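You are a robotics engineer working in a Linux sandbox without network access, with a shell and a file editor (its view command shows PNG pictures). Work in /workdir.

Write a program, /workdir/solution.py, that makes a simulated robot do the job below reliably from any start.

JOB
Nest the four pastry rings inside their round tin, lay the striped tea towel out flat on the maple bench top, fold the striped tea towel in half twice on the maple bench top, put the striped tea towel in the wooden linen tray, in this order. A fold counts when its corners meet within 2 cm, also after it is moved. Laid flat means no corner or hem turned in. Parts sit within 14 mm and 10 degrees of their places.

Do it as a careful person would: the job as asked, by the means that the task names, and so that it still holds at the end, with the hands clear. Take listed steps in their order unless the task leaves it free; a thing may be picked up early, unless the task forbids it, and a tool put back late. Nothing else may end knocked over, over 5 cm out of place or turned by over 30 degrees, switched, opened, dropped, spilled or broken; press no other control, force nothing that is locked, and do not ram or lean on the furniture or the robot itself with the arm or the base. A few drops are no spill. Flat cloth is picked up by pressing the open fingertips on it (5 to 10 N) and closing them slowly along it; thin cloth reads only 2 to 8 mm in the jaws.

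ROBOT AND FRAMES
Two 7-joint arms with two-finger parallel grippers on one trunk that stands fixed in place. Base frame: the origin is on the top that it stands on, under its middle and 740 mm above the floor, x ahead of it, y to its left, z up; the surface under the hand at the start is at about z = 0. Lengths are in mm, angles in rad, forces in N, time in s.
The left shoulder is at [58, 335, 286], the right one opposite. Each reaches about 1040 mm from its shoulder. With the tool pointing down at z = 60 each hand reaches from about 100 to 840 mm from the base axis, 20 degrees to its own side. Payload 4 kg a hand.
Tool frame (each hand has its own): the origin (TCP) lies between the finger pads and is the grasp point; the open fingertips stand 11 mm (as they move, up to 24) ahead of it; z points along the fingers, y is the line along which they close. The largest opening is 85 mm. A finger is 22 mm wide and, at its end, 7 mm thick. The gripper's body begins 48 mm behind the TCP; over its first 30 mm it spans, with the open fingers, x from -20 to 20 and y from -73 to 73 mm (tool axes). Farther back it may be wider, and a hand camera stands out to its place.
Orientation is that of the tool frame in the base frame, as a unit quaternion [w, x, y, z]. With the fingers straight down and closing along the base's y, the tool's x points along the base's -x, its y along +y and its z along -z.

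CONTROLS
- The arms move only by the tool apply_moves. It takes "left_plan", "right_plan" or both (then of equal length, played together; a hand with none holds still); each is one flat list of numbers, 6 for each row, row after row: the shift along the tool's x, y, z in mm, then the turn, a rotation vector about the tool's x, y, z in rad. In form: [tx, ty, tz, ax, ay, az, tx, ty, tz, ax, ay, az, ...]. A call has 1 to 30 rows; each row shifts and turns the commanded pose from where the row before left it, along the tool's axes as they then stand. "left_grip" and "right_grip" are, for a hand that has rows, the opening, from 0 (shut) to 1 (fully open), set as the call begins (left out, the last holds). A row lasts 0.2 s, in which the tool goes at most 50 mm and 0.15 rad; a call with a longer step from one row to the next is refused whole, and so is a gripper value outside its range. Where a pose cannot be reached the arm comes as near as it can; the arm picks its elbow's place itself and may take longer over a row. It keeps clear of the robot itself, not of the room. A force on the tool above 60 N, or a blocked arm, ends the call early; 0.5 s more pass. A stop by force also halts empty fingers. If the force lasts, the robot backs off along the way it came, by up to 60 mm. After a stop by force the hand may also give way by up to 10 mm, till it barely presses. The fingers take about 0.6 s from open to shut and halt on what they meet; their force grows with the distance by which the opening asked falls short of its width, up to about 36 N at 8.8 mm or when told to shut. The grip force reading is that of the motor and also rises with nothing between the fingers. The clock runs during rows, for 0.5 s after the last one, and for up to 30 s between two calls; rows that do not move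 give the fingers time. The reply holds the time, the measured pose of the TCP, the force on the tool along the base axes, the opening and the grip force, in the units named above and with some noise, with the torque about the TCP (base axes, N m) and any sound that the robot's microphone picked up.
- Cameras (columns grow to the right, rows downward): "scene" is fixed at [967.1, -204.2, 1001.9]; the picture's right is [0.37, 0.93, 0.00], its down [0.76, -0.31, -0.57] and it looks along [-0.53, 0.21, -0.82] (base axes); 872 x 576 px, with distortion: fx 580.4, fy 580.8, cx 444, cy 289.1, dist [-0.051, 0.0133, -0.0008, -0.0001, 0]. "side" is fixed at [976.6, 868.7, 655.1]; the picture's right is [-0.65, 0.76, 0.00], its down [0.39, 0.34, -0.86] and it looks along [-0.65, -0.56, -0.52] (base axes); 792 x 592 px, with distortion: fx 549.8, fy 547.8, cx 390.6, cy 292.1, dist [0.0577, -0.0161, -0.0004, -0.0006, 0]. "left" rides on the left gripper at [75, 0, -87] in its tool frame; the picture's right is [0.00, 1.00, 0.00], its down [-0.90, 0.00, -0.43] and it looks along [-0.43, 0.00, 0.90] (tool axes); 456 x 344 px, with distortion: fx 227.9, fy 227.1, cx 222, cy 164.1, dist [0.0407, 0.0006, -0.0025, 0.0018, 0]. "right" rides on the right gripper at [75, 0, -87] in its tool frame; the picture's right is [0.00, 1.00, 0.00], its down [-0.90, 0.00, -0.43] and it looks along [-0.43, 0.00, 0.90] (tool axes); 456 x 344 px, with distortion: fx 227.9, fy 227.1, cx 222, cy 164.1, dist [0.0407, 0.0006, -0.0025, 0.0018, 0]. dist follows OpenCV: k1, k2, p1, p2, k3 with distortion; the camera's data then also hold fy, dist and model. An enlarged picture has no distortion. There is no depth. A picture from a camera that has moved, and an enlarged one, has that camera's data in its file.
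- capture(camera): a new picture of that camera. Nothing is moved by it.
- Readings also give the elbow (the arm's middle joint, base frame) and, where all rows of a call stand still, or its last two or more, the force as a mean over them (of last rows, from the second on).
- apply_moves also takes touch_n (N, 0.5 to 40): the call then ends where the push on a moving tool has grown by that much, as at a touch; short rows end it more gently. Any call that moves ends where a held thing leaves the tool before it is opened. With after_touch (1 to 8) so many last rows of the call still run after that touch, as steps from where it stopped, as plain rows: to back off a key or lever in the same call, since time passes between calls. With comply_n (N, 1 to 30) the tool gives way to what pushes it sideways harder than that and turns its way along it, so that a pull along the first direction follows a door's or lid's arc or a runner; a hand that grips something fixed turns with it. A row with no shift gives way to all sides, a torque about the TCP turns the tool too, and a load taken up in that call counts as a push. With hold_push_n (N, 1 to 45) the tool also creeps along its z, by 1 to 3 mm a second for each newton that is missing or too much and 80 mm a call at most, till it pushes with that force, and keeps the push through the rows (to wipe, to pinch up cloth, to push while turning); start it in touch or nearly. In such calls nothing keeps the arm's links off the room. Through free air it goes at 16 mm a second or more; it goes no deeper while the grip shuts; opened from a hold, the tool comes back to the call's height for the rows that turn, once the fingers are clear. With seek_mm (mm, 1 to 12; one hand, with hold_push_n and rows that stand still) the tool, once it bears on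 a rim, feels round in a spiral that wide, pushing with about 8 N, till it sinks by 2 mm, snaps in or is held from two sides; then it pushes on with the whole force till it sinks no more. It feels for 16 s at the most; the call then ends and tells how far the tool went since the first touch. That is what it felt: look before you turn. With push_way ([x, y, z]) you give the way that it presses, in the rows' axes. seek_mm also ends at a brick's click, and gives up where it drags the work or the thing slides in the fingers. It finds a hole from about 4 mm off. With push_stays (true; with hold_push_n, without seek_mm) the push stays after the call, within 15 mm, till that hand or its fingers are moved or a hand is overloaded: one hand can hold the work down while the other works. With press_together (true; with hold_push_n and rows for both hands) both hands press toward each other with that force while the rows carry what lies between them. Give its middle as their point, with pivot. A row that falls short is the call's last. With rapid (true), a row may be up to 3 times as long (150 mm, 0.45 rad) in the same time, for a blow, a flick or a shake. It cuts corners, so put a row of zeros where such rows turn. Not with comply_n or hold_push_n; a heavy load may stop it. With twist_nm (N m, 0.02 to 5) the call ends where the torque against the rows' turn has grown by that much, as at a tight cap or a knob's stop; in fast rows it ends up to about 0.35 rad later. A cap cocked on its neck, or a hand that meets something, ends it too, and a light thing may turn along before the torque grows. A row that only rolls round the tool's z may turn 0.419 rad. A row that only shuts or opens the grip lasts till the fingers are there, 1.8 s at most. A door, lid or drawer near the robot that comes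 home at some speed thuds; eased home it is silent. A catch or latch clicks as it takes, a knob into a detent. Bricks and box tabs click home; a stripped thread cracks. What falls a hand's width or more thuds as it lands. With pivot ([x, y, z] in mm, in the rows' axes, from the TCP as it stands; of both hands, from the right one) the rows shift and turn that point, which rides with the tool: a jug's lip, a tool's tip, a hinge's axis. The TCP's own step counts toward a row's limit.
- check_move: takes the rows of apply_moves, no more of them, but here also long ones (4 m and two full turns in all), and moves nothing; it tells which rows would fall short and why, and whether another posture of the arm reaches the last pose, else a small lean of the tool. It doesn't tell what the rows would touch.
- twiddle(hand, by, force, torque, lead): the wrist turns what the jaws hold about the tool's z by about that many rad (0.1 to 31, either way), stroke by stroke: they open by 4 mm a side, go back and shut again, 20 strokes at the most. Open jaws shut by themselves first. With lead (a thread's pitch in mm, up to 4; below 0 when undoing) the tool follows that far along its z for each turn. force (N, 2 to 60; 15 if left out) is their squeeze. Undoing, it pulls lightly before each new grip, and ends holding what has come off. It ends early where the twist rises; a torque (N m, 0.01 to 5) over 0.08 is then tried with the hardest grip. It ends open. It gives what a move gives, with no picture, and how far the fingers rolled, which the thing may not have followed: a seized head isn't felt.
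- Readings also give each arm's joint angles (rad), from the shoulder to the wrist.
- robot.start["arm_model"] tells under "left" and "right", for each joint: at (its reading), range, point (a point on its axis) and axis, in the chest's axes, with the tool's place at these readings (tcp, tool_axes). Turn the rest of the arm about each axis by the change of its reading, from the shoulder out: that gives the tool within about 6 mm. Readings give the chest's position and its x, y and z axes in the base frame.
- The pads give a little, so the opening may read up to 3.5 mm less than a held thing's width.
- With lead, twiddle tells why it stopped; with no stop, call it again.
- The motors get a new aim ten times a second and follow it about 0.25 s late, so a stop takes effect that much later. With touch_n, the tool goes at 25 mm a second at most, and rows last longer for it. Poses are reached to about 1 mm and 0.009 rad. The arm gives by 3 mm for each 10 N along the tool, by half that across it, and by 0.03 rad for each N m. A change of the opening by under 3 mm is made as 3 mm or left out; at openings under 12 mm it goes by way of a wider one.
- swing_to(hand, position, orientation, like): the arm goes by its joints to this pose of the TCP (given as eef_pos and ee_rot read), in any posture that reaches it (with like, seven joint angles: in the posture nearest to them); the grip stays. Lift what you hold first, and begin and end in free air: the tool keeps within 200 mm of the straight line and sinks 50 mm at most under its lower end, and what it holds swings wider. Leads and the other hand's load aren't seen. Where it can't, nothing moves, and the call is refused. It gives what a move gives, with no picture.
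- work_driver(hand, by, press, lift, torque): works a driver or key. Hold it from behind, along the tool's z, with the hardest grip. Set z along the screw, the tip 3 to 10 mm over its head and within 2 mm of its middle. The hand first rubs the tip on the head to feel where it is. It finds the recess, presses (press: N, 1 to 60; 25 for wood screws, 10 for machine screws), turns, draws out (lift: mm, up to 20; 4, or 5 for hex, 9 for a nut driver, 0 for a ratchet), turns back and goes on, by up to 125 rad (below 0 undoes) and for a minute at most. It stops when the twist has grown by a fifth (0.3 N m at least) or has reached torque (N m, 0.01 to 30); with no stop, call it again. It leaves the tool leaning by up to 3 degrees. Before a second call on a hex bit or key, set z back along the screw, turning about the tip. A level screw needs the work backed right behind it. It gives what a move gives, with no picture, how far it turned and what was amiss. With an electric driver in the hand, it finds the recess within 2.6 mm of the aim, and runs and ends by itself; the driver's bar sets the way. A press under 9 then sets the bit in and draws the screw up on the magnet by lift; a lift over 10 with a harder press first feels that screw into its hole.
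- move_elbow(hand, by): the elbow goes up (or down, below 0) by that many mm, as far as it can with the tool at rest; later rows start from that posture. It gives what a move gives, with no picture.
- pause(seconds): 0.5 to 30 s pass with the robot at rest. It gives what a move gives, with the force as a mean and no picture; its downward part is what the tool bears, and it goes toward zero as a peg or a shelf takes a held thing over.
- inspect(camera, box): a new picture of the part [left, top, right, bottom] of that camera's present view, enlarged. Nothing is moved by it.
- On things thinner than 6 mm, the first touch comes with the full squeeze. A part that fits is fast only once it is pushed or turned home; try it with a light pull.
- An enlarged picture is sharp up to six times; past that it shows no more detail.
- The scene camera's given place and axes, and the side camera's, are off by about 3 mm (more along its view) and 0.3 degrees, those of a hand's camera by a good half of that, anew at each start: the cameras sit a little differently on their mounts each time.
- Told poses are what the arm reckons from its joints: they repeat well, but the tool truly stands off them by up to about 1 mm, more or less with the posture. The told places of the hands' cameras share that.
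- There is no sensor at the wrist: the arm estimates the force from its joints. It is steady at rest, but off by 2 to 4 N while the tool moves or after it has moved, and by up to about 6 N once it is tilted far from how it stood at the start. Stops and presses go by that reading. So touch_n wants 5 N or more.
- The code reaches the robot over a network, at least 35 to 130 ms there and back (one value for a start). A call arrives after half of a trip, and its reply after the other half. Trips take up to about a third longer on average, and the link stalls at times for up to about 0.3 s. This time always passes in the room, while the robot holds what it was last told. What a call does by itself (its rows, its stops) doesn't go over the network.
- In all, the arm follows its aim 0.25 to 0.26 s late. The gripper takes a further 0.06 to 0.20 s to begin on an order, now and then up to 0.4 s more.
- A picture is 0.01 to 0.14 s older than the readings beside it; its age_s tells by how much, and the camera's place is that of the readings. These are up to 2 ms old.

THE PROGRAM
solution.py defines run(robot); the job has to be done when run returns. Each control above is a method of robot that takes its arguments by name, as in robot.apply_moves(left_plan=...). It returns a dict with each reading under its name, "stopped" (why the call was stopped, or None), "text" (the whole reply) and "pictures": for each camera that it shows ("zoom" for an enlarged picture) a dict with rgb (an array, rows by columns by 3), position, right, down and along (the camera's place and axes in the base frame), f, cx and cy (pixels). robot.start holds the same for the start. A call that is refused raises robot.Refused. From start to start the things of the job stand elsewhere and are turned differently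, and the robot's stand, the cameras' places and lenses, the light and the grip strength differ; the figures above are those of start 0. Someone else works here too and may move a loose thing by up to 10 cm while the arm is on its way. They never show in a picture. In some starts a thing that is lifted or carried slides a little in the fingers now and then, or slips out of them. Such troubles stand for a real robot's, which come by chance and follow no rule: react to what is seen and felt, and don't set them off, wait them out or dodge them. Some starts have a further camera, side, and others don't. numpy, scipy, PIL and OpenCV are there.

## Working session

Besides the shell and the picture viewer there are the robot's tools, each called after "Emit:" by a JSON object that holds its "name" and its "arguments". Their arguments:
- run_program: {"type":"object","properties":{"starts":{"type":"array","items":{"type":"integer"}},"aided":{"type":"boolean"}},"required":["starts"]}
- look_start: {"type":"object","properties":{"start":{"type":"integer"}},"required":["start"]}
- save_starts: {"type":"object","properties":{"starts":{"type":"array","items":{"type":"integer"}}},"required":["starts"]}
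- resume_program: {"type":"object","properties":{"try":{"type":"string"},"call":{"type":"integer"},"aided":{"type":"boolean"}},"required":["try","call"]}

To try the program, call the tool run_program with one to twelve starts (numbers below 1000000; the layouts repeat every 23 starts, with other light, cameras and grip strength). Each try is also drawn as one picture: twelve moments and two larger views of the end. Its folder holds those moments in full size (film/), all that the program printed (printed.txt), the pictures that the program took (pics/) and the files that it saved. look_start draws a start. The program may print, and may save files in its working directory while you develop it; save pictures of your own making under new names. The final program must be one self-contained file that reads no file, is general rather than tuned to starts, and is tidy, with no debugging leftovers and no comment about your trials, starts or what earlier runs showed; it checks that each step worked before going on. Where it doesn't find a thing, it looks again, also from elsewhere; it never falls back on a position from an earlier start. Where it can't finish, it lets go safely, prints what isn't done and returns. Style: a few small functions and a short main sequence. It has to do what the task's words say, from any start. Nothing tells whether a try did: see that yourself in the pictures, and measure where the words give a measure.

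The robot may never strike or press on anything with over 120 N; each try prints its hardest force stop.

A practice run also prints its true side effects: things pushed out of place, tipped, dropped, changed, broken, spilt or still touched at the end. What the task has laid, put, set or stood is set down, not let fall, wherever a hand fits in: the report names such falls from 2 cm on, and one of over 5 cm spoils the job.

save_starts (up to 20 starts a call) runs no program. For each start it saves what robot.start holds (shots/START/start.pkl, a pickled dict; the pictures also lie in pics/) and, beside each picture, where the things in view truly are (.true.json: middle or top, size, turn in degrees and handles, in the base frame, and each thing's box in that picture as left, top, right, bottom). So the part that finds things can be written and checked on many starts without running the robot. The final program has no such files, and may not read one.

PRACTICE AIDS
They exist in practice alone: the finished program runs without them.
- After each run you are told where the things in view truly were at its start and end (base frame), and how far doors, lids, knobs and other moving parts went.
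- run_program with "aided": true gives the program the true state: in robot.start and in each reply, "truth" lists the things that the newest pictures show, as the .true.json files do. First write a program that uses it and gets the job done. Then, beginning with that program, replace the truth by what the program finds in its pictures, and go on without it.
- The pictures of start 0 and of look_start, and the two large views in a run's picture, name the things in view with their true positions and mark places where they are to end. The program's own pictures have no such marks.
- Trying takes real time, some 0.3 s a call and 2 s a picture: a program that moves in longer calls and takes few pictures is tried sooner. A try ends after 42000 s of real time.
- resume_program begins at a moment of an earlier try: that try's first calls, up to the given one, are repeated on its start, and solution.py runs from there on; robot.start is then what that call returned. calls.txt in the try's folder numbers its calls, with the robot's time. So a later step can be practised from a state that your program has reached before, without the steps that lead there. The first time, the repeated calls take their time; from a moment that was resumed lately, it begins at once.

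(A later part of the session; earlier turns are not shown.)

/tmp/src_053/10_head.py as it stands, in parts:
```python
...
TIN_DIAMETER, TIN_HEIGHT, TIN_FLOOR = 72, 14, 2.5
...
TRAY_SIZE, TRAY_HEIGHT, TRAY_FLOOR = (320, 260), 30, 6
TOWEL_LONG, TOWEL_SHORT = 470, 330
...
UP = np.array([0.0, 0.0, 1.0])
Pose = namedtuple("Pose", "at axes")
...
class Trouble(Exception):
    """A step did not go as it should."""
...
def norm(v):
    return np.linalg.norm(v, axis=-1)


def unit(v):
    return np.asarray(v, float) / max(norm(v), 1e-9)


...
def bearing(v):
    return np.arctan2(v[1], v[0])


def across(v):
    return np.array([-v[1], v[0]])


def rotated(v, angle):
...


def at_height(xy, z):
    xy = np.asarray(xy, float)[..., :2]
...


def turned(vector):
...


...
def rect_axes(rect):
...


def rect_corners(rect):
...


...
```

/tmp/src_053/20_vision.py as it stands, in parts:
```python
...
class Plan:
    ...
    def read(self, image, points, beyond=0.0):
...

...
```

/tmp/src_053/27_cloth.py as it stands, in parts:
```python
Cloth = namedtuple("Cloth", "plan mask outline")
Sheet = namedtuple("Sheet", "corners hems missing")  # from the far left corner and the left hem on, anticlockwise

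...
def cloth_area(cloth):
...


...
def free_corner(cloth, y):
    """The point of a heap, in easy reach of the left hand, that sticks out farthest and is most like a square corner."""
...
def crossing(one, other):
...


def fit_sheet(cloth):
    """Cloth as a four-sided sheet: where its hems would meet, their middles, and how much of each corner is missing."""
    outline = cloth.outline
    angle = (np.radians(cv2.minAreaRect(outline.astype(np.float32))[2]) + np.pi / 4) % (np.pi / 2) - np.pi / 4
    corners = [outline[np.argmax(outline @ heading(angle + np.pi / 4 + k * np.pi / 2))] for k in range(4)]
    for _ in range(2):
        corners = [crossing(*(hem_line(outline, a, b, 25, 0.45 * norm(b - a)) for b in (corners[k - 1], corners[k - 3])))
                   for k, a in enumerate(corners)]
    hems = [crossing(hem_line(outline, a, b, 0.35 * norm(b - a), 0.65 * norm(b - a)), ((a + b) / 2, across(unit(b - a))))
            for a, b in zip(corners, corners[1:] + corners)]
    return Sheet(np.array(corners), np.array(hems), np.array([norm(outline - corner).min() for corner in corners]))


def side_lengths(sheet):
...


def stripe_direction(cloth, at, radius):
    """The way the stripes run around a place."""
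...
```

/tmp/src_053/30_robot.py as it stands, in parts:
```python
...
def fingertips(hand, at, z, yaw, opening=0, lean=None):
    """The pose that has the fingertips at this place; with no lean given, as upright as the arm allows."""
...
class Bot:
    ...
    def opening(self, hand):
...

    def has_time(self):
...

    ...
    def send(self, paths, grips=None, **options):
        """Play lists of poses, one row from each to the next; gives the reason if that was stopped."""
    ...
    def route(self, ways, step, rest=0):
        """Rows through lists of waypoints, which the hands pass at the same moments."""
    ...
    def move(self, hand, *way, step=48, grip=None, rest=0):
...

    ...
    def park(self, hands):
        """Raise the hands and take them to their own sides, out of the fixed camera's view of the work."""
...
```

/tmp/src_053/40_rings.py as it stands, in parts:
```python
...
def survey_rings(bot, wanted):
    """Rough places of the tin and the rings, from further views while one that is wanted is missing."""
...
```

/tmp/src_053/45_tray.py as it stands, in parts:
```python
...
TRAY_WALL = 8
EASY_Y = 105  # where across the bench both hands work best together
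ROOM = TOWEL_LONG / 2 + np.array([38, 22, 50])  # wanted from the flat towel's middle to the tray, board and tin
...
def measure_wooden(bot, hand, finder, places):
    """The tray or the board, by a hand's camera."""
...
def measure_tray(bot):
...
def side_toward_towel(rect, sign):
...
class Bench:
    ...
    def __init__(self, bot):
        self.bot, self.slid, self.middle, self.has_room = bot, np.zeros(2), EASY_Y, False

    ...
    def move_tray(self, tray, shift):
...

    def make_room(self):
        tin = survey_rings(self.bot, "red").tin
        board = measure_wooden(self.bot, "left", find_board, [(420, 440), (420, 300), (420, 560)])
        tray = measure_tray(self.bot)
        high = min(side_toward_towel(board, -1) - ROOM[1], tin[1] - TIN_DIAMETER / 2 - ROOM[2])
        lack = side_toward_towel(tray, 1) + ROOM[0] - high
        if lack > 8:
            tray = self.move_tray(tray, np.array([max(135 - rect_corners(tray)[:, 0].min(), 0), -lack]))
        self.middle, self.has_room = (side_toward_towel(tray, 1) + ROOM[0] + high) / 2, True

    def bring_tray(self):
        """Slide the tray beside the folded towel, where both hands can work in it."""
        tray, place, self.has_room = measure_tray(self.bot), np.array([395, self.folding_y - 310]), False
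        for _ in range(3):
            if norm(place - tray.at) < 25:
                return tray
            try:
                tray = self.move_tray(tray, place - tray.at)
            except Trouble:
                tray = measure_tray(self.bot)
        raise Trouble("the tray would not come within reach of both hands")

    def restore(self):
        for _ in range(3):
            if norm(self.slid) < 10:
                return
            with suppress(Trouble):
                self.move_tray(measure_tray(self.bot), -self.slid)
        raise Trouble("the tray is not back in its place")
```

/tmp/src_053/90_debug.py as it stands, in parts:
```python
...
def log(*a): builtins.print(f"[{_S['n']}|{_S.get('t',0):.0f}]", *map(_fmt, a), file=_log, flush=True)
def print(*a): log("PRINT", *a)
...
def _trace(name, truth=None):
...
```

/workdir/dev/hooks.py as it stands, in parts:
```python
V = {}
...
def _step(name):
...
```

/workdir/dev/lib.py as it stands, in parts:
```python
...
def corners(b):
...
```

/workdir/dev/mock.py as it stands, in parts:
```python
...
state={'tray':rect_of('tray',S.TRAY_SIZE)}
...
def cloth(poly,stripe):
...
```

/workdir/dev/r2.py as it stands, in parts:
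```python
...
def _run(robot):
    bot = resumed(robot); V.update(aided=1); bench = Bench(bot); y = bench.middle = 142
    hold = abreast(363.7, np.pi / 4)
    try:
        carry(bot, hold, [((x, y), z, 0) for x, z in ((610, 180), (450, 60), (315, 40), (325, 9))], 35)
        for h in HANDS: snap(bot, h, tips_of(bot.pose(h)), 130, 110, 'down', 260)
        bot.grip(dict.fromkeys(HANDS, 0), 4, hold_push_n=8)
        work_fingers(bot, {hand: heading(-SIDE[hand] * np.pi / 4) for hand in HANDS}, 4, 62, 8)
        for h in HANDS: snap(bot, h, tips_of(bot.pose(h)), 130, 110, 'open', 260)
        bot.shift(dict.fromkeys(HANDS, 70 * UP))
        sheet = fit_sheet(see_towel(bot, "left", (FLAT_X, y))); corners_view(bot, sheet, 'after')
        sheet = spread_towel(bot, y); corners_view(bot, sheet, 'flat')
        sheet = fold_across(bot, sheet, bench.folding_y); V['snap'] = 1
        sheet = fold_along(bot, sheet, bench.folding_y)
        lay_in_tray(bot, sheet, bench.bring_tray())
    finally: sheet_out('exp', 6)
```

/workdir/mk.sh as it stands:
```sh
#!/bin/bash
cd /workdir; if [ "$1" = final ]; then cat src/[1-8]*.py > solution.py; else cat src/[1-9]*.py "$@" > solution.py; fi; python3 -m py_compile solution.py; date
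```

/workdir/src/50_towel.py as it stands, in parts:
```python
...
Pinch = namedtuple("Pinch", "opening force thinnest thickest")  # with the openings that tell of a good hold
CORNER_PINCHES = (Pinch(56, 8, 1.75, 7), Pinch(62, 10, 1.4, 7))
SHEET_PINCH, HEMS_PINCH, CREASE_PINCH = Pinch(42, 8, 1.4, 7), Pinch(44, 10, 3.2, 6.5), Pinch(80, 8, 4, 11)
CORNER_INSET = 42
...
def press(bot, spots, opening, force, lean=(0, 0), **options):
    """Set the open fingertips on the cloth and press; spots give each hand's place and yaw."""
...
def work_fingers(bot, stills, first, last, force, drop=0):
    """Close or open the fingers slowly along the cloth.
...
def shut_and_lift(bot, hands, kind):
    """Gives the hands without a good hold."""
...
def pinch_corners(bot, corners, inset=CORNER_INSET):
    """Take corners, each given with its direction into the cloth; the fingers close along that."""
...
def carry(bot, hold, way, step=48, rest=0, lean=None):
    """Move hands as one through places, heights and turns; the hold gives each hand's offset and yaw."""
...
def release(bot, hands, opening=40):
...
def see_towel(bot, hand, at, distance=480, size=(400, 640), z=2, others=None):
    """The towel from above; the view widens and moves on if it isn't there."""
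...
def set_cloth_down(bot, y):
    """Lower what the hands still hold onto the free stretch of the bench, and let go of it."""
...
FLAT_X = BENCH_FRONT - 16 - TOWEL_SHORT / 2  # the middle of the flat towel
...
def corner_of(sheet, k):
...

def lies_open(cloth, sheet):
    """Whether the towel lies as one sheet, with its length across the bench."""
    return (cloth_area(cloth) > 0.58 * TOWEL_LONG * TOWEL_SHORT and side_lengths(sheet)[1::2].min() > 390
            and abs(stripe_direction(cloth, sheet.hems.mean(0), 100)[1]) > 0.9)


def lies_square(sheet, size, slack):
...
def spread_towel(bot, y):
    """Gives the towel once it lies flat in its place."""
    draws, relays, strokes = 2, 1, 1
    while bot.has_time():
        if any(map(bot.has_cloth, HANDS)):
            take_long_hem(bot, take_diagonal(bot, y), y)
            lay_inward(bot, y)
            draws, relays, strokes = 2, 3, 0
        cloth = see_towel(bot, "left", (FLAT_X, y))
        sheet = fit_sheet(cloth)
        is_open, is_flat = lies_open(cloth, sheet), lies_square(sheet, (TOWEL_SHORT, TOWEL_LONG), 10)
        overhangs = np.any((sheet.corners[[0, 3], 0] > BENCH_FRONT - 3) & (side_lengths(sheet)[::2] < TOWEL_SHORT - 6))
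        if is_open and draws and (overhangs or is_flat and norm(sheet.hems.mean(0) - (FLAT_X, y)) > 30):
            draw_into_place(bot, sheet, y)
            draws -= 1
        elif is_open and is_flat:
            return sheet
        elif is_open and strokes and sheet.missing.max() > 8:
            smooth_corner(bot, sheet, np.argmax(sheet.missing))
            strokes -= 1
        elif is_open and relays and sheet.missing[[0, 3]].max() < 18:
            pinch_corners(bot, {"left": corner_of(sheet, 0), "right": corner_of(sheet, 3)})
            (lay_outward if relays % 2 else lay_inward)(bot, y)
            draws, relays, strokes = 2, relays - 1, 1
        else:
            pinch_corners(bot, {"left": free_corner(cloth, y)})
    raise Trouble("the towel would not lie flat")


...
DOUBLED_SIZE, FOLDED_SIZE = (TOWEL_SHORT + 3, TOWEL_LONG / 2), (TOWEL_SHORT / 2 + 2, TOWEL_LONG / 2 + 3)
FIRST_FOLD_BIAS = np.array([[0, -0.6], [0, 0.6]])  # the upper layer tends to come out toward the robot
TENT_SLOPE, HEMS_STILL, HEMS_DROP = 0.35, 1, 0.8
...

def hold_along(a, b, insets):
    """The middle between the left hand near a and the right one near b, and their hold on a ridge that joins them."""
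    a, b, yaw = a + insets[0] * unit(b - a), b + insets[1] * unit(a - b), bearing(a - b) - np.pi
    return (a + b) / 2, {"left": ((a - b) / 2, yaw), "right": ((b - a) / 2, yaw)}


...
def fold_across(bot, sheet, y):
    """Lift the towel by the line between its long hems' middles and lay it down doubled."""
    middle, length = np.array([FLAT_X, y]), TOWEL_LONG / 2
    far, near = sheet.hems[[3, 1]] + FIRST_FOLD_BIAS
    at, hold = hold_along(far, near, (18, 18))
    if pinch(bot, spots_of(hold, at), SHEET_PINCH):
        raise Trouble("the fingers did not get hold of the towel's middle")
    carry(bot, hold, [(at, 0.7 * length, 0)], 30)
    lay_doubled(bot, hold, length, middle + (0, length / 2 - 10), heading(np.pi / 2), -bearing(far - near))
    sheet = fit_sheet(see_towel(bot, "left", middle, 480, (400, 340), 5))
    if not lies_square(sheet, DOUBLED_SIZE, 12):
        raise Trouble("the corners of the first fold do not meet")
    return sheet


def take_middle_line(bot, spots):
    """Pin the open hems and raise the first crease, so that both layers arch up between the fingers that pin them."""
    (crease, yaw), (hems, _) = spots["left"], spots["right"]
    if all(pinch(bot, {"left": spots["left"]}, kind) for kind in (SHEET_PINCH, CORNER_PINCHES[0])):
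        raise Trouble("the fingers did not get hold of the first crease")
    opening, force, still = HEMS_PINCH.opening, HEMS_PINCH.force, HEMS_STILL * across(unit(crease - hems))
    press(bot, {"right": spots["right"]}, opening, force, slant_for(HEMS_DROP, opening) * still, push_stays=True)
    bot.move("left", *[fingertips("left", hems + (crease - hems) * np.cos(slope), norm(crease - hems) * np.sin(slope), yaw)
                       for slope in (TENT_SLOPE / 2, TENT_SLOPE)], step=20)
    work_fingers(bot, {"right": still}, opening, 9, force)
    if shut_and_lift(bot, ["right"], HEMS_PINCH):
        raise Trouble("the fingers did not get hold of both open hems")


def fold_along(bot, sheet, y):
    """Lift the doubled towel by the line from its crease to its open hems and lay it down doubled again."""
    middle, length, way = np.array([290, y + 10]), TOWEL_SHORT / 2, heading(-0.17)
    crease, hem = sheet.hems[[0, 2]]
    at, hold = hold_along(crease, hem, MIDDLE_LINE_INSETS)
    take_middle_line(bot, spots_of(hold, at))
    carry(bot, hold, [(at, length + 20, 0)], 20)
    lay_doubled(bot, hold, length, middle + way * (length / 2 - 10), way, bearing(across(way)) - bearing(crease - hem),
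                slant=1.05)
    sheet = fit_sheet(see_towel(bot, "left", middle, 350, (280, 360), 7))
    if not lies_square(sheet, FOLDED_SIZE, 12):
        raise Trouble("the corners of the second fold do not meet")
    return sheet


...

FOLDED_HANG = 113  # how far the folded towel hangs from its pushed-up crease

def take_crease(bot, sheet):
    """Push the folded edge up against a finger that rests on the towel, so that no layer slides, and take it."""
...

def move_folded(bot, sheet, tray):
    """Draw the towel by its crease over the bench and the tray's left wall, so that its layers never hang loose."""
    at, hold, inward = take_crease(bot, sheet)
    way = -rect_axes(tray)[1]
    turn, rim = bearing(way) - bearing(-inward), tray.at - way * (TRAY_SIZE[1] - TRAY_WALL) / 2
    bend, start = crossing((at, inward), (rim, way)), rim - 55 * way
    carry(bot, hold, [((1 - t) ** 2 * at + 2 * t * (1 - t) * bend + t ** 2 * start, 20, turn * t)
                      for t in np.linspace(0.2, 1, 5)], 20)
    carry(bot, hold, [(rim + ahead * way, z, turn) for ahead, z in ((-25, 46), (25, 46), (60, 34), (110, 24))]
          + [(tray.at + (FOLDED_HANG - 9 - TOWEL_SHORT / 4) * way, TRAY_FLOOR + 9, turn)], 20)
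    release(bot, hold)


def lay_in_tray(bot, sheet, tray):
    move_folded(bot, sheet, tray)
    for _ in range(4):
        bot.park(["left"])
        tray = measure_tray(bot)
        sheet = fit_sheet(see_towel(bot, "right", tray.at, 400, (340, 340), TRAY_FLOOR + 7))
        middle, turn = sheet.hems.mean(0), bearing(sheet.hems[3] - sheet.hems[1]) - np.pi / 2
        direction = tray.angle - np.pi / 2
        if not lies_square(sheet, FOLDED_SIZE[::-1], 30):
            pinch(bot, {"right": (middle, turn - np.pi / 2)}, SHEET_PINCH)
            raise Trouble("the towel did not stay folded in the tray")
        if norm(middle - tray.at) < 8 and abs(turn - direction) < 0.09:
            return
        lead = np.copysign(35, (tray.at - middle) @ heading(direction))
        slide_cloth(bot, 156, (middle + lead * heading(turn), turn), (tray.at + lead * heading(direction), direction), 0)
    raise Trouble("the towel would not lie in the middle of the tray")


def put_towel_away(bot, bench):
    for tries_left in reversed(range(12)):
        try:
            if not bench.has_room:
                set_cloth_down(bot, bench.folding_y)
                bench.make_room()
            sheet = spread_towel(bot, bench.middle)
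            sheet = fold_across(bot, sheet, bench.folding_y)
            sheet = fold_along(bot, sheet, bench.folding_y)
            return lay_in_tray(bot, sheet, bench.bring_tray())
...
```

```bash
cd /workdir; cp -r src /tmp/src_064; cat > /tmp/ed.py <<'E'
import re
def sub(path, old, new):
    s=open(path).read(); assert s.count(old)==1,(path,old,s.count(old)); open(path,'w').write(s.replace(old,new))
def between(path, first, last, new):
    s=open(path).read(); i=s.index(first); j=s.index(last,i) if last else len(s); open(path,'w').write(s[:i]+new+s[j:])
E
cat > /tmp/e1.py <<'E'
exec(open('/tmp/ed.py').read())
T='/workdir/src/50_towel.py'; C='/workdir/src/27_cloth.py'; R='/workdir/src/45_tray.py'
sub(C,'Sheet = namedtuple("Sheet", "corners hems missing")','Sheet = namedtuple("Sheet", "cloth corners hems missing")')
sub(C,'''    return Sheet(np.array(corners), np.array(hems), np.array([norm(outline - corner).min() for corner in corners]))''',
'''    return Sheet(cloth, np.array(corners), np.array(hems), np.array([norm(outline - at).min() for at in corners]))''')
open(C,'a').write('''def first_stripe(cloth, hem, inward):
    """How far in from a point on a long hem the first whole stripe runs."""
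    steps = np.arange(22, 110, 0.5)
    strip = hem + steps[:, None, None] * inward + np.arange(-12, 13, 3)[:, None] * across(inward)
    labels, count = ndimage.label(cloth.plan.read(cloth.plan.masks["blue"], strip).mean(1) > 0.5)
    return steps[labels == 1].mean() if count else np.inf


''')
sub(T,'Pinch(42, 8, 1.4, 7), Pinch(44, 10, 3.2, 6.5), Pinch(80, 8, 4, 11)','Pinch(42, 8, 1.4, 7), Pinch(42, 10, 3.2, 6.5), Pinch(80, 8, 4, 16)')
sub(T,'''    return (cloth_area(cloth) > 0.58 * TOWEL_LONG * TOWEL_SHORT and side_lengths(sheet)[1::2].min() > 390
            and abs(stripe_direction(cloth, sheet.hems.mean(0), 100)[1]) > 0.9)''',
'''    return (cloth_area(sheet.cloth) > 0.58 * TOWEL_LONG * TOWEL_SHORT and all(side_lengths(sheet) > (200, 390) * 2)
            and abs(stripe_direction(sheet.cloth, sheet.hems.mean(0), 100)[1]) > 0.9)''')
sub(T,'def lies_open(cloth, sheet):','def lies_open(sheet):')
sub(T,'''        cloth = see_towel(bot, "left", (FLAT_X, y))
        sheet = fit_sheet(cloth)
        is_open, is_flat = lies_open(cloth, sheet),''','''        sheet = fit_sheet(see_towel(bot, "left", (FLAT_X, y)))
        is_open, is_flat = lies_open(sheet),''')
sub(T,'free_corner(cloth, y)})','free_corner(sheet.cloth, y)})')
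between(T,'FIRST_FOLD_BIAS =','def hold_along','''FIRST_FOLD_BIAS = np.array([[0, -2.4], [0, -2.8]])  # the upper layer tends to come out longer


class Misfold(Trouble):
    """The corners of a fold do not meet; the topmost of them is the one to take the towel up by."""

    def __init__(self, text, corner):
        super().__init__(text)
        self.corner = corner


def stripe_inset(sheet):
    """How far the flat towel's first stripe runs from its near hem, which ends up on top of both folds."""
    near, far = sheet.hems[[1, 3]]
    return first_stripe(sheet.cloth, near, unit(far - near)) - (norm(far - near) - TOWEL_SHORT) / 2 - 1


def top_shortfall(sheet, k, stripe):
    """How far the top layer ends short of those under it at corner k, as its stripe tells."""
    beside = sheet.corners[k] + 30 * unit(sheet.corners[k - 1] - sheet.corners[k])
    return first_stripe(sheet.cloth, beside, unit(sheet.corners[k + 1] - sheet.corners[k])) - stripe


''')
sub(T,'raise Trouble("the corners of the first fold do not meet")','raise Misfold("the corners of the first fold do not meet", corner_of(sheet, 2))')
between(T,'    opening, force, still = HEMS_PINCH','    if shut_and_lift(bot, ["right"]','''    press(bot, {"right": spots["right"]}, HEMS_PINCH.opening, HEMS_PINCH.force, push_stays=True)
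    bot.move("left", *[fingertips("left", hems + (crease - hems) * np.cos(slope), norm(crease - hems) * np.sin(slope), yaw)
                       for slope in (0.17, 0.35)], step=20)
    work_fingers(bot, {"right": (0, 0)}, HEMS_PINCH.opening, 14, HEMS_PINCH.force)
''')
sub(T,'def fold_along(bot, sheet, y):','def fold_along(bot, sheet, y, stripe):')
sub(T,'MIDDLE_LINE_INSETS)','(10, 11))')
sub(T,'''    if not lies_square(sheet, FOLDED_SIZE, 12):
        raise Trouble("the corners of the second fold do not meet")''','''    if not (lies_square(sheet, FOLDED_SIZE, 12) and -5 < top_shortfall(sheet, 2, stripe) < 17):
        raise Misfold("the corners of the second fold do not meet", corner_of(sheet, 2))''')
between(T,'def move_folded',None,'''def move_folded(bot, sheet, tray):
    """Draw the towel by its crease over the bench and the tray's left wall, so that its layers never hang loose.

    The pinch draws the top layer in; fingers that slant ahead give it that length back."""
    at, hold, inward = take_crease(bot, sheet)
    way = -rect_axes(tray)[1]
    turn, rim = bearing(way) - bearing(-inward), tray.at - way * (TRAY_SIZE[1] - TRAY_WALL) / 2
    bend, start = crossing((at, inward), (rim, way)), rim - 55 * way
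    end = tray.at + (FOLDED_HANG - TOWEL_SHORT / 4) * way
    carry(bot, hold, [((1 - t) ** 2 * at + 2 * t * (1 - t) * bend + t ** 2 * start, 20, turn * t)
                      for t in np.linspace(0.2, 1, 5)], 20)
    carry(bot, hold, [(rim + ahead * way, z, turn) for ahead, z in ((-25, 47), (45, 47), (90, 36))]
          + [(end, TRAY_FLOOR + 20, turn)], 20, lean=TRAY_SLANT * way)
    carry(bot, hold, [(end, TRAY_FLOOR + 9, turn)], 20)
    release(bot, hold)


def nudge(bot, sheet, shift, turn):
    """Press on the folded towel near the side that is to lead, and slide it by a shift and a turn about its middle."""
    middle, yaw = sheet.hems.mean(0), bearing(sheet.hems[1] - sheet.hems[3])
    lead = 45 * unit(shift)
    press(bot, {"right": (middle + lead, yaw)}, 60, 8)
    pose = bot.pose("right")
    goal = Pose(pose.at + at_height(shift + 2 * unit(shift) + rotated(lead, turn) - lead, 0), turned(turn * UP) @ pose.axes)
    bot.send(bot.route({"right": [goal]}, 5), hold_push_n=8)
    bot.shift({"right": 70 * UP}, 25)


def lay_in_tray(bot, sheet, tray, stripe):
    move_folded(bot, sheet, tray)
    for _ in range(4):
        bot.park(["left"])
        tray = measure_tray(bot)
        sheet = fit_sheet(see_towel(bot, "right", tray.at, 400, (340, 340), TRAY_FLOOR + 7))
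        if not (lies_square(sheet, FOLDED_SIZE[::-1], 14) and -5 < top_shortfall(sheet, 1, stripe) < 18):
            raise Misfold("the towel did not stay folded in the tray", corner_of(sheet, 1))
        shift, turn = tray.at - sheet.hems.mean(0), tray.angle - bearing(sheet.hems[3] - sheet.hems[1])
        if norm(shift) < 9 and abs(turn) < 0.12:
            return
        nudge(bot, sheet, shift, turn)
    raise Trouble("the towel would not lie in the middle of the tray")


def take_up_again(bot, bench, corner):
    """Lift a badly folded towel by its top corner, if that is known, and clear the bench for spreading it."""
    if corner:
        pinch_corners(bot, {"left": corner})
        carry(bot, {"left": (np.zeros(2), -np.pi)}, [(corner[0], 380, 0), ((420, bench.folding_y + 60), 540, 0)])
    elif not bench.has_room:
        set_cloth_down(bot, bench.folding_y)
    if not bench.has_room:
        bench.make_room()


def put_towel_away(bot, bench):
    corner = None
    for tries_left in reversed(range(8)):
        try:
            take_up_again(bot, bench, corner)
            sheet = spread_towel(bot, bench.middle)
            stripe = stripe_inset(sheet)
            sheet = fold_across(bot, sheet, bench.folding_y)
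            sheet = fold_along(bot, sheet, bench.folding_y, stripe)
            return lay_in_tray(bot, sheet, bench.bring_tray(), stripe)
        except Trouble as trouble:
            if not (tries_left and bot.has_time()):
                set_cloth_down(bot, bench.folding_y)
                raise
            print("Beginning again with the towel:", trouble)
            corner = trouble.corner if isinstance(trouble, Misfold) else None
''')
sub(T,'FOLDED_HANG = 113  # how far the folded towel hangs from its pushed-up crease','FOLDED_HANG = 101  # how far the folded towel trails behind the fingers that hold its crease\nTRAY_SLANT = 0.7')
between(R,'    def make_room(self):','    def bring_tray','''    def plan_room(self):
        """Find a place for the tray that leaves room for the flat towel."""
        tin = survey_rings(self.bot, "red").tin
        board = measure_wooden(self.bot, "left", find_board, [(420, 440), (420, 300), (420, 560)])
        tray = measure_tray(self.bot)
        high = min(side_toward_towel(board, -1) - ROOM[1], tin[1] - TIN_DIAMETER / 2 - ROOM[2])
        spare = high - side_toward_towel(tray, 1) - ROOM[0]
        self.middle, self.tray_aside = high - max(spare, 0) / 2, tray.at
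        if spare < -8:
            self.tray_aside = tray.at + (max(135 - rect_corners(tray)[:, 0].min(), 0), spare)
        return tray

    def slide_tray_to(self, tray, place, slack):
        for _ in range(3):
            if norm(place - tray.at) < slack:
                return tray
            try:
                tray = self.move_tray(tray, place - tray.at)
            except Trouble:
                tray = measure_tray(self.bot)
        raise Trouble("the tray would not slide")

    def make_room(self):
        tray = self.plan_room() if self.tray_aside is None else measure_tray(self.bot)
        self.slide_tray_to(tray, self.tray_aside, 12)
        self.has_room = True

''')
between(R,'        tray, place, self.has_room = measure_tray','    def restore','''        self.has_room = False
        return self.slide_tray_to(measure_tray(self.bot), np.array([395, self.folding_y - 310]), 25)

''')
sub(R,'''        self.bot, self.slid, self.middle, self.has_room = bot, np.zeros(2), EASY_Y, False''','''        self.bot, self.slid, self.middle, self.tray_aside, self.has_room = bot, np.zeros(2), EASY_Y, None, False''')
E
python3 /tmp/e1.py; tail -20 src/27_cloth.py; cat dev/mock.py; grep -h "measure_wooden" runs/049_start11[2-9]/log.txt | head -30 | cut -c1-150
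```

```text
def side_lengths(sheet):
    return norm(sheet.corners - sheet.hems) + norm(np.roll(sheet.corners, -1, 0) - sheet.hems)


def stripe_direction(cloth, at, radius):
    """The way the stripes run around a place."""
    blue = cv2.GaussianBlur(cloth.plan.masks["blue"].astype(np.float32), (0, 0), 2)
    slopes = np.stack(np.gradient(blue), -1)[norm(cloth.plan.points - at) < radius]
    return np.linalg.eigh(slopes.T @ slopes)[1][:, 0]


def first_stripe(cloth, hem, inward):
    """How far in from a point on a long hem the first whole stripe runs."""
    steps = np.arange(22, 110, 0.5)
    strip = hem + steps[:, None, None] * inward + np.arange(-12, 13, 3)[:, None] * across(inward)
    labels, count = ndimage.label(cloth.plan.read(cloth.plan.masks["blue"], strip).mean(1) > 0.5)
    return steps[labels == 1].mean() if count else np.inf


"""kinematic dry run of solution.py: mock.py layout"""
import sys,os,pickle,json,numpy as np; sys.path.insert(0,'/workdir/dev'); sys.path.insert(0,'/workdir')
os.makedirs('/tmp/mock',exist_ok=True); os.chdir('/tmp/mock')
import solution as S, lay
from scipy.spatial.transform import Rotation as R
lo=int(sys.argv[1]); O=lay.things(lo)
class Refused(Exception): pass
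class Mock:
    Refused=Refused
    def __init__(s):
        s.start=pickle.load(open(f'/workdir/shots/{lo}/start.pkl','rb')); s.r={k:v for k,v in s.start.items() if k!='pictures'}; s.t=0; s.worst={}
    def apply_moves(s,**kw):
        P={h:S.Bot.pose(type('B',(),{'readings':s.r}),h) for h in S.HANDS}; n=0; st=None
        rows={h:np.reshape(kw[h+'_plan'],(-1,6)) for h in S.HANDS if h+'_plan' in kw}
        assert len({len(r) for r in rows.values()})==1
        for i in range(len(next(iter(rows.values())))):
            for h,r in rows.items():
                assert np.linalg.norm(r[i,:3])<=50 and np.linalg.norm(r[i,3:])<=0.15,(h,r[i])
                p=P[h]; P[h]=p=S.Pose(p.at+p.axes@r[i,:3],p.axes@R.from_rotvec(r[i,3:]).as_matrix())
                w=p.at-312*p.axes[:,2]; d=np.linalg.norm(w-S.SHOULDERS[h]); yaw=S.lean_and_yaw(h,p)[1]-S.easy_yaw(h,p.at)
                if not 228<d<722 or abs(yaw)>2.95: S.log('MOCK reach',h,p,d,yaw)
            seg={h:np.linspace(P[h].at-60*P[h].axes[:,2],P[h].at-312*P[h].axes[:,2],8) for h in P}
            d=np.linalg.norm(seg['left'][:,None]-seg['right'],axis=-1).min()
            if d<150: S.log('MOCK close',d,P['left'],P['right'])
            s.t+=0.2
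        s.t+=0.6
        for h in rows:
            q=R.from_matrix(P[h].axes).as_quat(); s.r[h+'_eef_pos']=P[h].at; s.r[h+'_ee_rot']=q[[3,0,1,2]]
            if h+'_grip' in kw:
                g=kw[h+'_grip']; assert 0<=g<=1; hold=6.0 if 1 and s.r[h+'_grip_width']==30 and P[h].at[2]>33 and not kw.get('hold_push_n') else 4.5
                s.r[h+'_grip_width']=round(max(g*85,hold),1); s.r[h+'_grasp_force']=30 if g==0 else 0
        s.r['t']=s.t; return dict(s.r,stopped=st,text='')
    def capture(s,camera): return dict(s.r,pictures={camera:s.start['pictures'][camera]},text='')
    def inspect(s,camera,box): return dict(s.r,pictures={'zoom':s.start['pictures'][camera]},text='')
m=Mock()
def rect_of(k,size):
    c,_,y=O[k]; return S.Rect(np.array(c,float),np.radians(y-90),size)
state={'tray':rect_of('tray',S.TRAY_SIZE)}
S.find_tray=lambda p: state['tray']; S.find_board=lambda p: rect_of('board',S.BOARD_SIZE)
_st=S.slide_tray
def st(bot,tray,shift): _st(bot,tray,shift); state['tray']=tray._replace(at=tray.at+shift)
S.slide_tray=st
def cloth(poly,stripe):
    pl=S.Plan([],(110,-620),(S.BENCH_FRONT,560),2,1.5); mask=np.zeros(pl.seen.shape,np.uint8)
    S.cv2.fillPoly(mask,[np.round((np.array(poly,float)-pl.low)/pl.step)[:,::-1].astype(np.int32)],1); mask=mask>0
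    pl.masks['blue']=mask&((pl.points@S.across(S.heading(stripe)))%58<20)
    con=max(S.cv2.findContours(mask.astype(np.uint8),S.cv2.RETR_EXTERNAL,S.cv2.CHAIN_APPROX_NONE)[0],key=len)[:,0]
    return S.Cloth(pl,mask,pl.points[con[:,1],con[:,0]])
def box(x0,x1,y,w): return [(x0,y-w/2),(x1,y-w/2),(x1,y+w/2),(x0,y+w/2)]
F=int(os.environ.get('F',1))
def script():
    y=state['y']; t=np.array(O['towel']); fy=np.clip(105,y-95,y+95)
    yield cloth(t+np.array([[130,120],[40,110],[-100,0],[-100,-80],[60,-60],[110,40]]),0)
    yield cloth([(410,y-100),(450,y-60),(450,y+150),(340,y+150),(370,y-50)],0)
    for _ in range(2): yield cloth([(282,y-117*F),(540,y-280*F),(540,y+220*F)],0.92*F)
    yield cloth(box(300,630,y,470),1.57)
    b=box(232,564,y,470); yield cloth(b[:3]+[(252,y+235),(232,y+215)],1.57); yield cloth(box(300,630,y,470),1.57)
    yield cloth(b,1.57)
    if S.V.get('iron'): yield cloth(b,1.57)
    yield cloth(box(232,564,fy,232),1.57)
    yield cloth(S.rect_corners(S.Rect(np.array([285.,fy+10]),-0.17,(167,238))),1.57)
    for _ in range(2): yield cloth(S.rect_corners(state['tray']._replace(size=(232,162))),0)
    while True: yield cloth(b,1.57)
_mr=S.Bench.make_room
def mr(s): _mr(s); state['y']=s.middle
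S.Bench.make_room=mr
g=script(); S._find_cloth=lambda p,z: next(g)
S.state=lambda *a: None
S._truth=lambda n: {'own_corners':np.zeros((4,3)),'lies_open':0,'top_z':0}
S.find_tray=lambda p: state['tray']; S.mount_error=lambda *a: np.zeros(3); S.nest_rings=lambda bot: None; S.find_ridge_end=lambda bot,guess: S.tips_of(guess)-22*guess.axes[:,2]; S.survey_rings=lambda *a: S.RingScene(np.array([500.,float(os.environ.get('TIN',450))]),0,0,0)
S.Bot.look=lambda s,c,a=None: None
S.snap=lambda *a: None
S.run(m)
L=open('log.txt').read().split('\n')
import itertools
out=[l[:150] for l in L if 'MOCK' in l or 'PRINT' in l or 'Error' in l or '  File' in l or 'STAGE tray' in l]
for k,grp in itertools.groupby(out,key=lambda l:l[l.find('MOCK'):][:12] if 'MOCK' in l else l): grp=list(grp); print(grp[len(grp)//2], f'x{len(grp)}' if len(grp)>1 else '')
[123|144] < measure_wooden Rect([414.0, 512.0] 2.0 [270, 190]) TRUE [[414.00,508.00,5.00],0]
[125|146] < measure_wooden Rect([368.0, -294.0] -10.0 [320, 260]) TRUE [[364.00,-298.00,15.00],0]
[246|342] < measure_wooden Rect([366.0, -294.0] -10.0 [320, 260]) TRUE [[364.00,-298.00,15.00],0]
[255|357] < measure_wooden Rect([396.0, -204.0] -10.0 [320, 260]) TRUE [[393.00,-206.00,15.00],0]
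[276|400] < measure_wooden Rect([396.0, -204.0] -10.0 [320, 260]) TRUE [[393.00,-206.00,15.00],0]
[289|424] < measure_wooden Rect([396.0, -204.0] -10.0 [320, 260]) TRUE [[393.00,-206.00,15.00],0]
[293|428] < measure_wooden Rect([396.0, -204.0] -10.0 [320, 260]) TRUE [[393.00,-206.00,15.00],0]
[301|440] < measure_wooden Rect([370.0, -294.0] -10.0 [320, 260]) TRUE [[366.00,-296.00,15.00],0]
[129|155] < measure_wooden Rect([394.0, 392.0] 2.0 [270, 190]) TRUE [[390.00,392.00,5.00],0]
[131|157] < measure_wooden Rect([334.0, -360.0] -12.0 [320, 260]) TRUE [[333.00,-361.00,15.00],0]
[139|169] < measure_wooden Rect([334.0, -394.0] -12.0 [320, 260]) TRUE [[333.00,-395.00,15.00],0]
[509|848] < measure_wooden Rect([334.0, -396.0] -12.0 [320, 260]) TRUE [[333.00,-395.00,15.00],0]
[517|860] < measure_wooden Rect([332.0, -364.0] -12.0 [320, 260]) TRUE [[332.00,-363.00,15.00],0]
[172|199] < measure_wooden Rect([410.0, 490.0] -10.0 [270, 190]) TRUE [[408.00,490.00,5.00],0]
[174|201] < measure_wooden Rect([332.0, -292.0] 4.0 [320, 260]) TRUE [[330.00,-294.00,15.00],0]
[123|140] < measure_wooden Rect([374.0, 478.0] 6.0 [270, 190]) TRUE [[372.00,478.00,5.00],0]
[125|143] < measure_wooden Rect([342.0, -292.0] 6.0 [320, 260]) TRUE [[341.00,-292.00,15.00],0]
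[134|154] < measure_wooden Rect([342.0, -308.0] 6.0 [320, 260]) TRUE [[340.00,-307.00,15.00],0]
[255|354] < measure_wooden Rect([342.0, -308.0] 6.0 [320, 260]) TRUE [[340.00,-307.00,15.00],0]
[263|366] < measure_wooden Rect([392.0, -208.0] 6.0 [320, 260]) TRUE [[391.00,-206.00,15.00],0]
[284|402] < measure_wooden Rect([392.0, -208.0] 6.0 [320, 260]) TRUE [[391.00,-206.00,15.00],0]
[297|424] < measure_wooden Rect([392.0, -208.0] 6.0 [320, 260]) TRUE [[391.00,-206.00,15.00],0]
[301|428] < measure_wooden Rect([392.0, -210.0] 6.0 [320, 260]) TRUE [[391.00,-206.00,15.00],0]
[309|440] < measure_wooden Rect([344.0, -294.0] 6.0 [320, 260]) TRUE [[343.00,-293.00,15.00],0]
[123|154] < measure_wooden Rect([406.0, 508.0] 2.0 [270, 190]) TRUE [[401.00,508.00,5.00],0]
[125|157] < measure_wooden Rect([288.0, -148.0] -8.0 [320, 260]) TRUE None
[133|170] < measure_wooden Rect([310.0, -264.0] -8.0 [320, 260]) TRUE [[306.00,-262.00,15.00],0]
[316|472] < measure_wooden Rect([310.0, -264.0] -8.0 [320, 260]) TRUE [[306.00,-262.00,15.00],0]
[325|487] < measure_wooden Rect([392.0, -206.0] -8.0 [320, 260]) TRUE [[388.00,-204.00,15.00],0]
[346|527] < measure_wooden Rect([392.0, -206.0] -8.0 [320, 260]) TRUE [[388.00,-204.00,15.00],0]
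```

```bash
cd /workdir; cat > dev/q6.py <<'E'

PATIENCE = 800
for _n in ('take_middle_line', 'nudge', 'take_up_again'): _step(_n)
_trace('top_shortfall', 0); _trace('stripe_inset', 0)
V['aided'] = 1
_fmt0 = _fmt
def _fmt(v): return '' if isinstance(v, (Sheet, Cloth, Bench)) else _fmt0(v)
_carry3 = carry
def carry(bot, hold, way, step=48, rest=0, lean=None):
    if V.get('tray') == 1: state(bot, 'T0'); V['tray'] = 2
    _carry3(bot, hold, way, step, rest, lean)
    if V.get('tray'): state(bot, f"T{V['tray']} w{bot.opening('left')},{bot.opening('right')}"); V['tray'] += 1
_mf = move_folded
def move_folded(*a):
    V['tray'] = 1
    try: _mf(*a)
    finally: V['tray'] = 0
_nudge = nudge
def nudge(bot, sheet, shift, turn): log('NUDGE', shift, np.degrees(turn)); _nudge(bot, sheet, shift, turn)
E
sed -i 's/^S.snap=lambda \*a: None/S.snap=lambda *a: None; S.top_shortfall=lambda *a: 5/' dev/mock.py
sed -i 's/for _ in range(2): yield cloth(S.rect_corners(state\[.tray.\]._replace(size=(232,162))),0)/for d in (12,0): yield cloth(S.rect_corners(state["tray"]._replace(size=(236,164)))+(0,d),0)/' dev/mock.py
./mk.sh dev/xlib.py dev/hooks.py dev/q6.py; for l in 17 3 8; do TIN=450 python3 dev/mock.py $l; done; grep -A12 "STEP move_folded" /tmp/mock/log.txt | head -5; grep -B3 -A8 NUDGE /tmp/mock/log.txt | cut -c1-150
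```

```text
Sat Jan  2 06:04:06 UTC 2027
[178|276] STAGE tray [] 
[185|286] STAGE tray [] 
[185|286] STAGE tray [] 
[155|239] STEP move_folded
[156|242]    mv l[352,198,28] F[0,0,0] w80.0/0 j[-0.2,0.3,0.5] r[321,14,28] F[0,0,0] w80.0/0 j[0.9,0.4,0.1] 12 
[157|244]    mv l[352,198,28] F[0,0,0] w80.0/0 j[-0.2,0.3,0.5] r[321,14,28] F[0,0,0] w80.0/0 j[0.9,0.4,0.1] 7 
[158|245]    mv l[348,199,28] F[0,0,0] w70.6/0 j[-0.2,0.3,0.5] r[316,15,28] F[0,0,0] w70.6/0 j[0.9,0.4,0.1] 1 
[159|246]    mv l[343,200,28] F[0,0,0] w61.1/0 j[-0.2,0.3,0.5] r[311,16,28] F[0,0,0] w61.1/0 j[0.9,0.4,0.1] 1 
[176|273] < measure_wooden Rect([395.0, -205.0] -10.0 [320, 260]) TRUE {own_corners:[[0.0, 0.0, 0.0], [0.0, 0.0, 0.0], [0.0, 0.0, 0.0], [0.0, 0.0, 0.0
[177|274]    mv l[300,640,330] F[0,0,0] w85.0/0 j[-0.2,0.3,0.5] r[395,-205,306] F[0,0,0] w85.0/0 j[0.9,0.4,0.1] 5 
[177|274] SEEN open 0 top 0 area 0.25 miss [0,0,0,0] len [236,164,236,164] pairs 0,0 all 0 T [[0,0,0],[0,0,0],[0,0,0],[0,0,0]] S [[525,-132],[293,-92]
[177|274] NUDGE [0.0, -11.7] -0.12
[177|274] STEP nudge
[178|276]    mv r[395,-238,34] F[0,0,0] w60.0/0 j[0.9,0.4,0.1] 7 
[179|278]    mv r[395,-238,34] F[0,0,0] w60.0/0 j[0.9,0.4,0.1] 7 
[180|280]    mv r[395,-252,34] F[0,0,0] w60.0/0 j[0.9,0.4,0.1] 3 
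[181|281]    mv r[395,-252,104] F[0,0,0] w60.0/0 j[0.9,0.4,0.1] 3 
[182|282]    mv l[300,640,330] F[0,0,0] w85.0/0 j[-0.2,0.3,0.5] 1 
[183|282]    mv r[395,-252,120] F[0,0,0] w60.0/0 j[0.9,0.4,0.1] 1 
[184|285]    mv r[403,-290,424] F[0,0,0] w85.0/0 j[0.9,0.4,0.1] 8 
```

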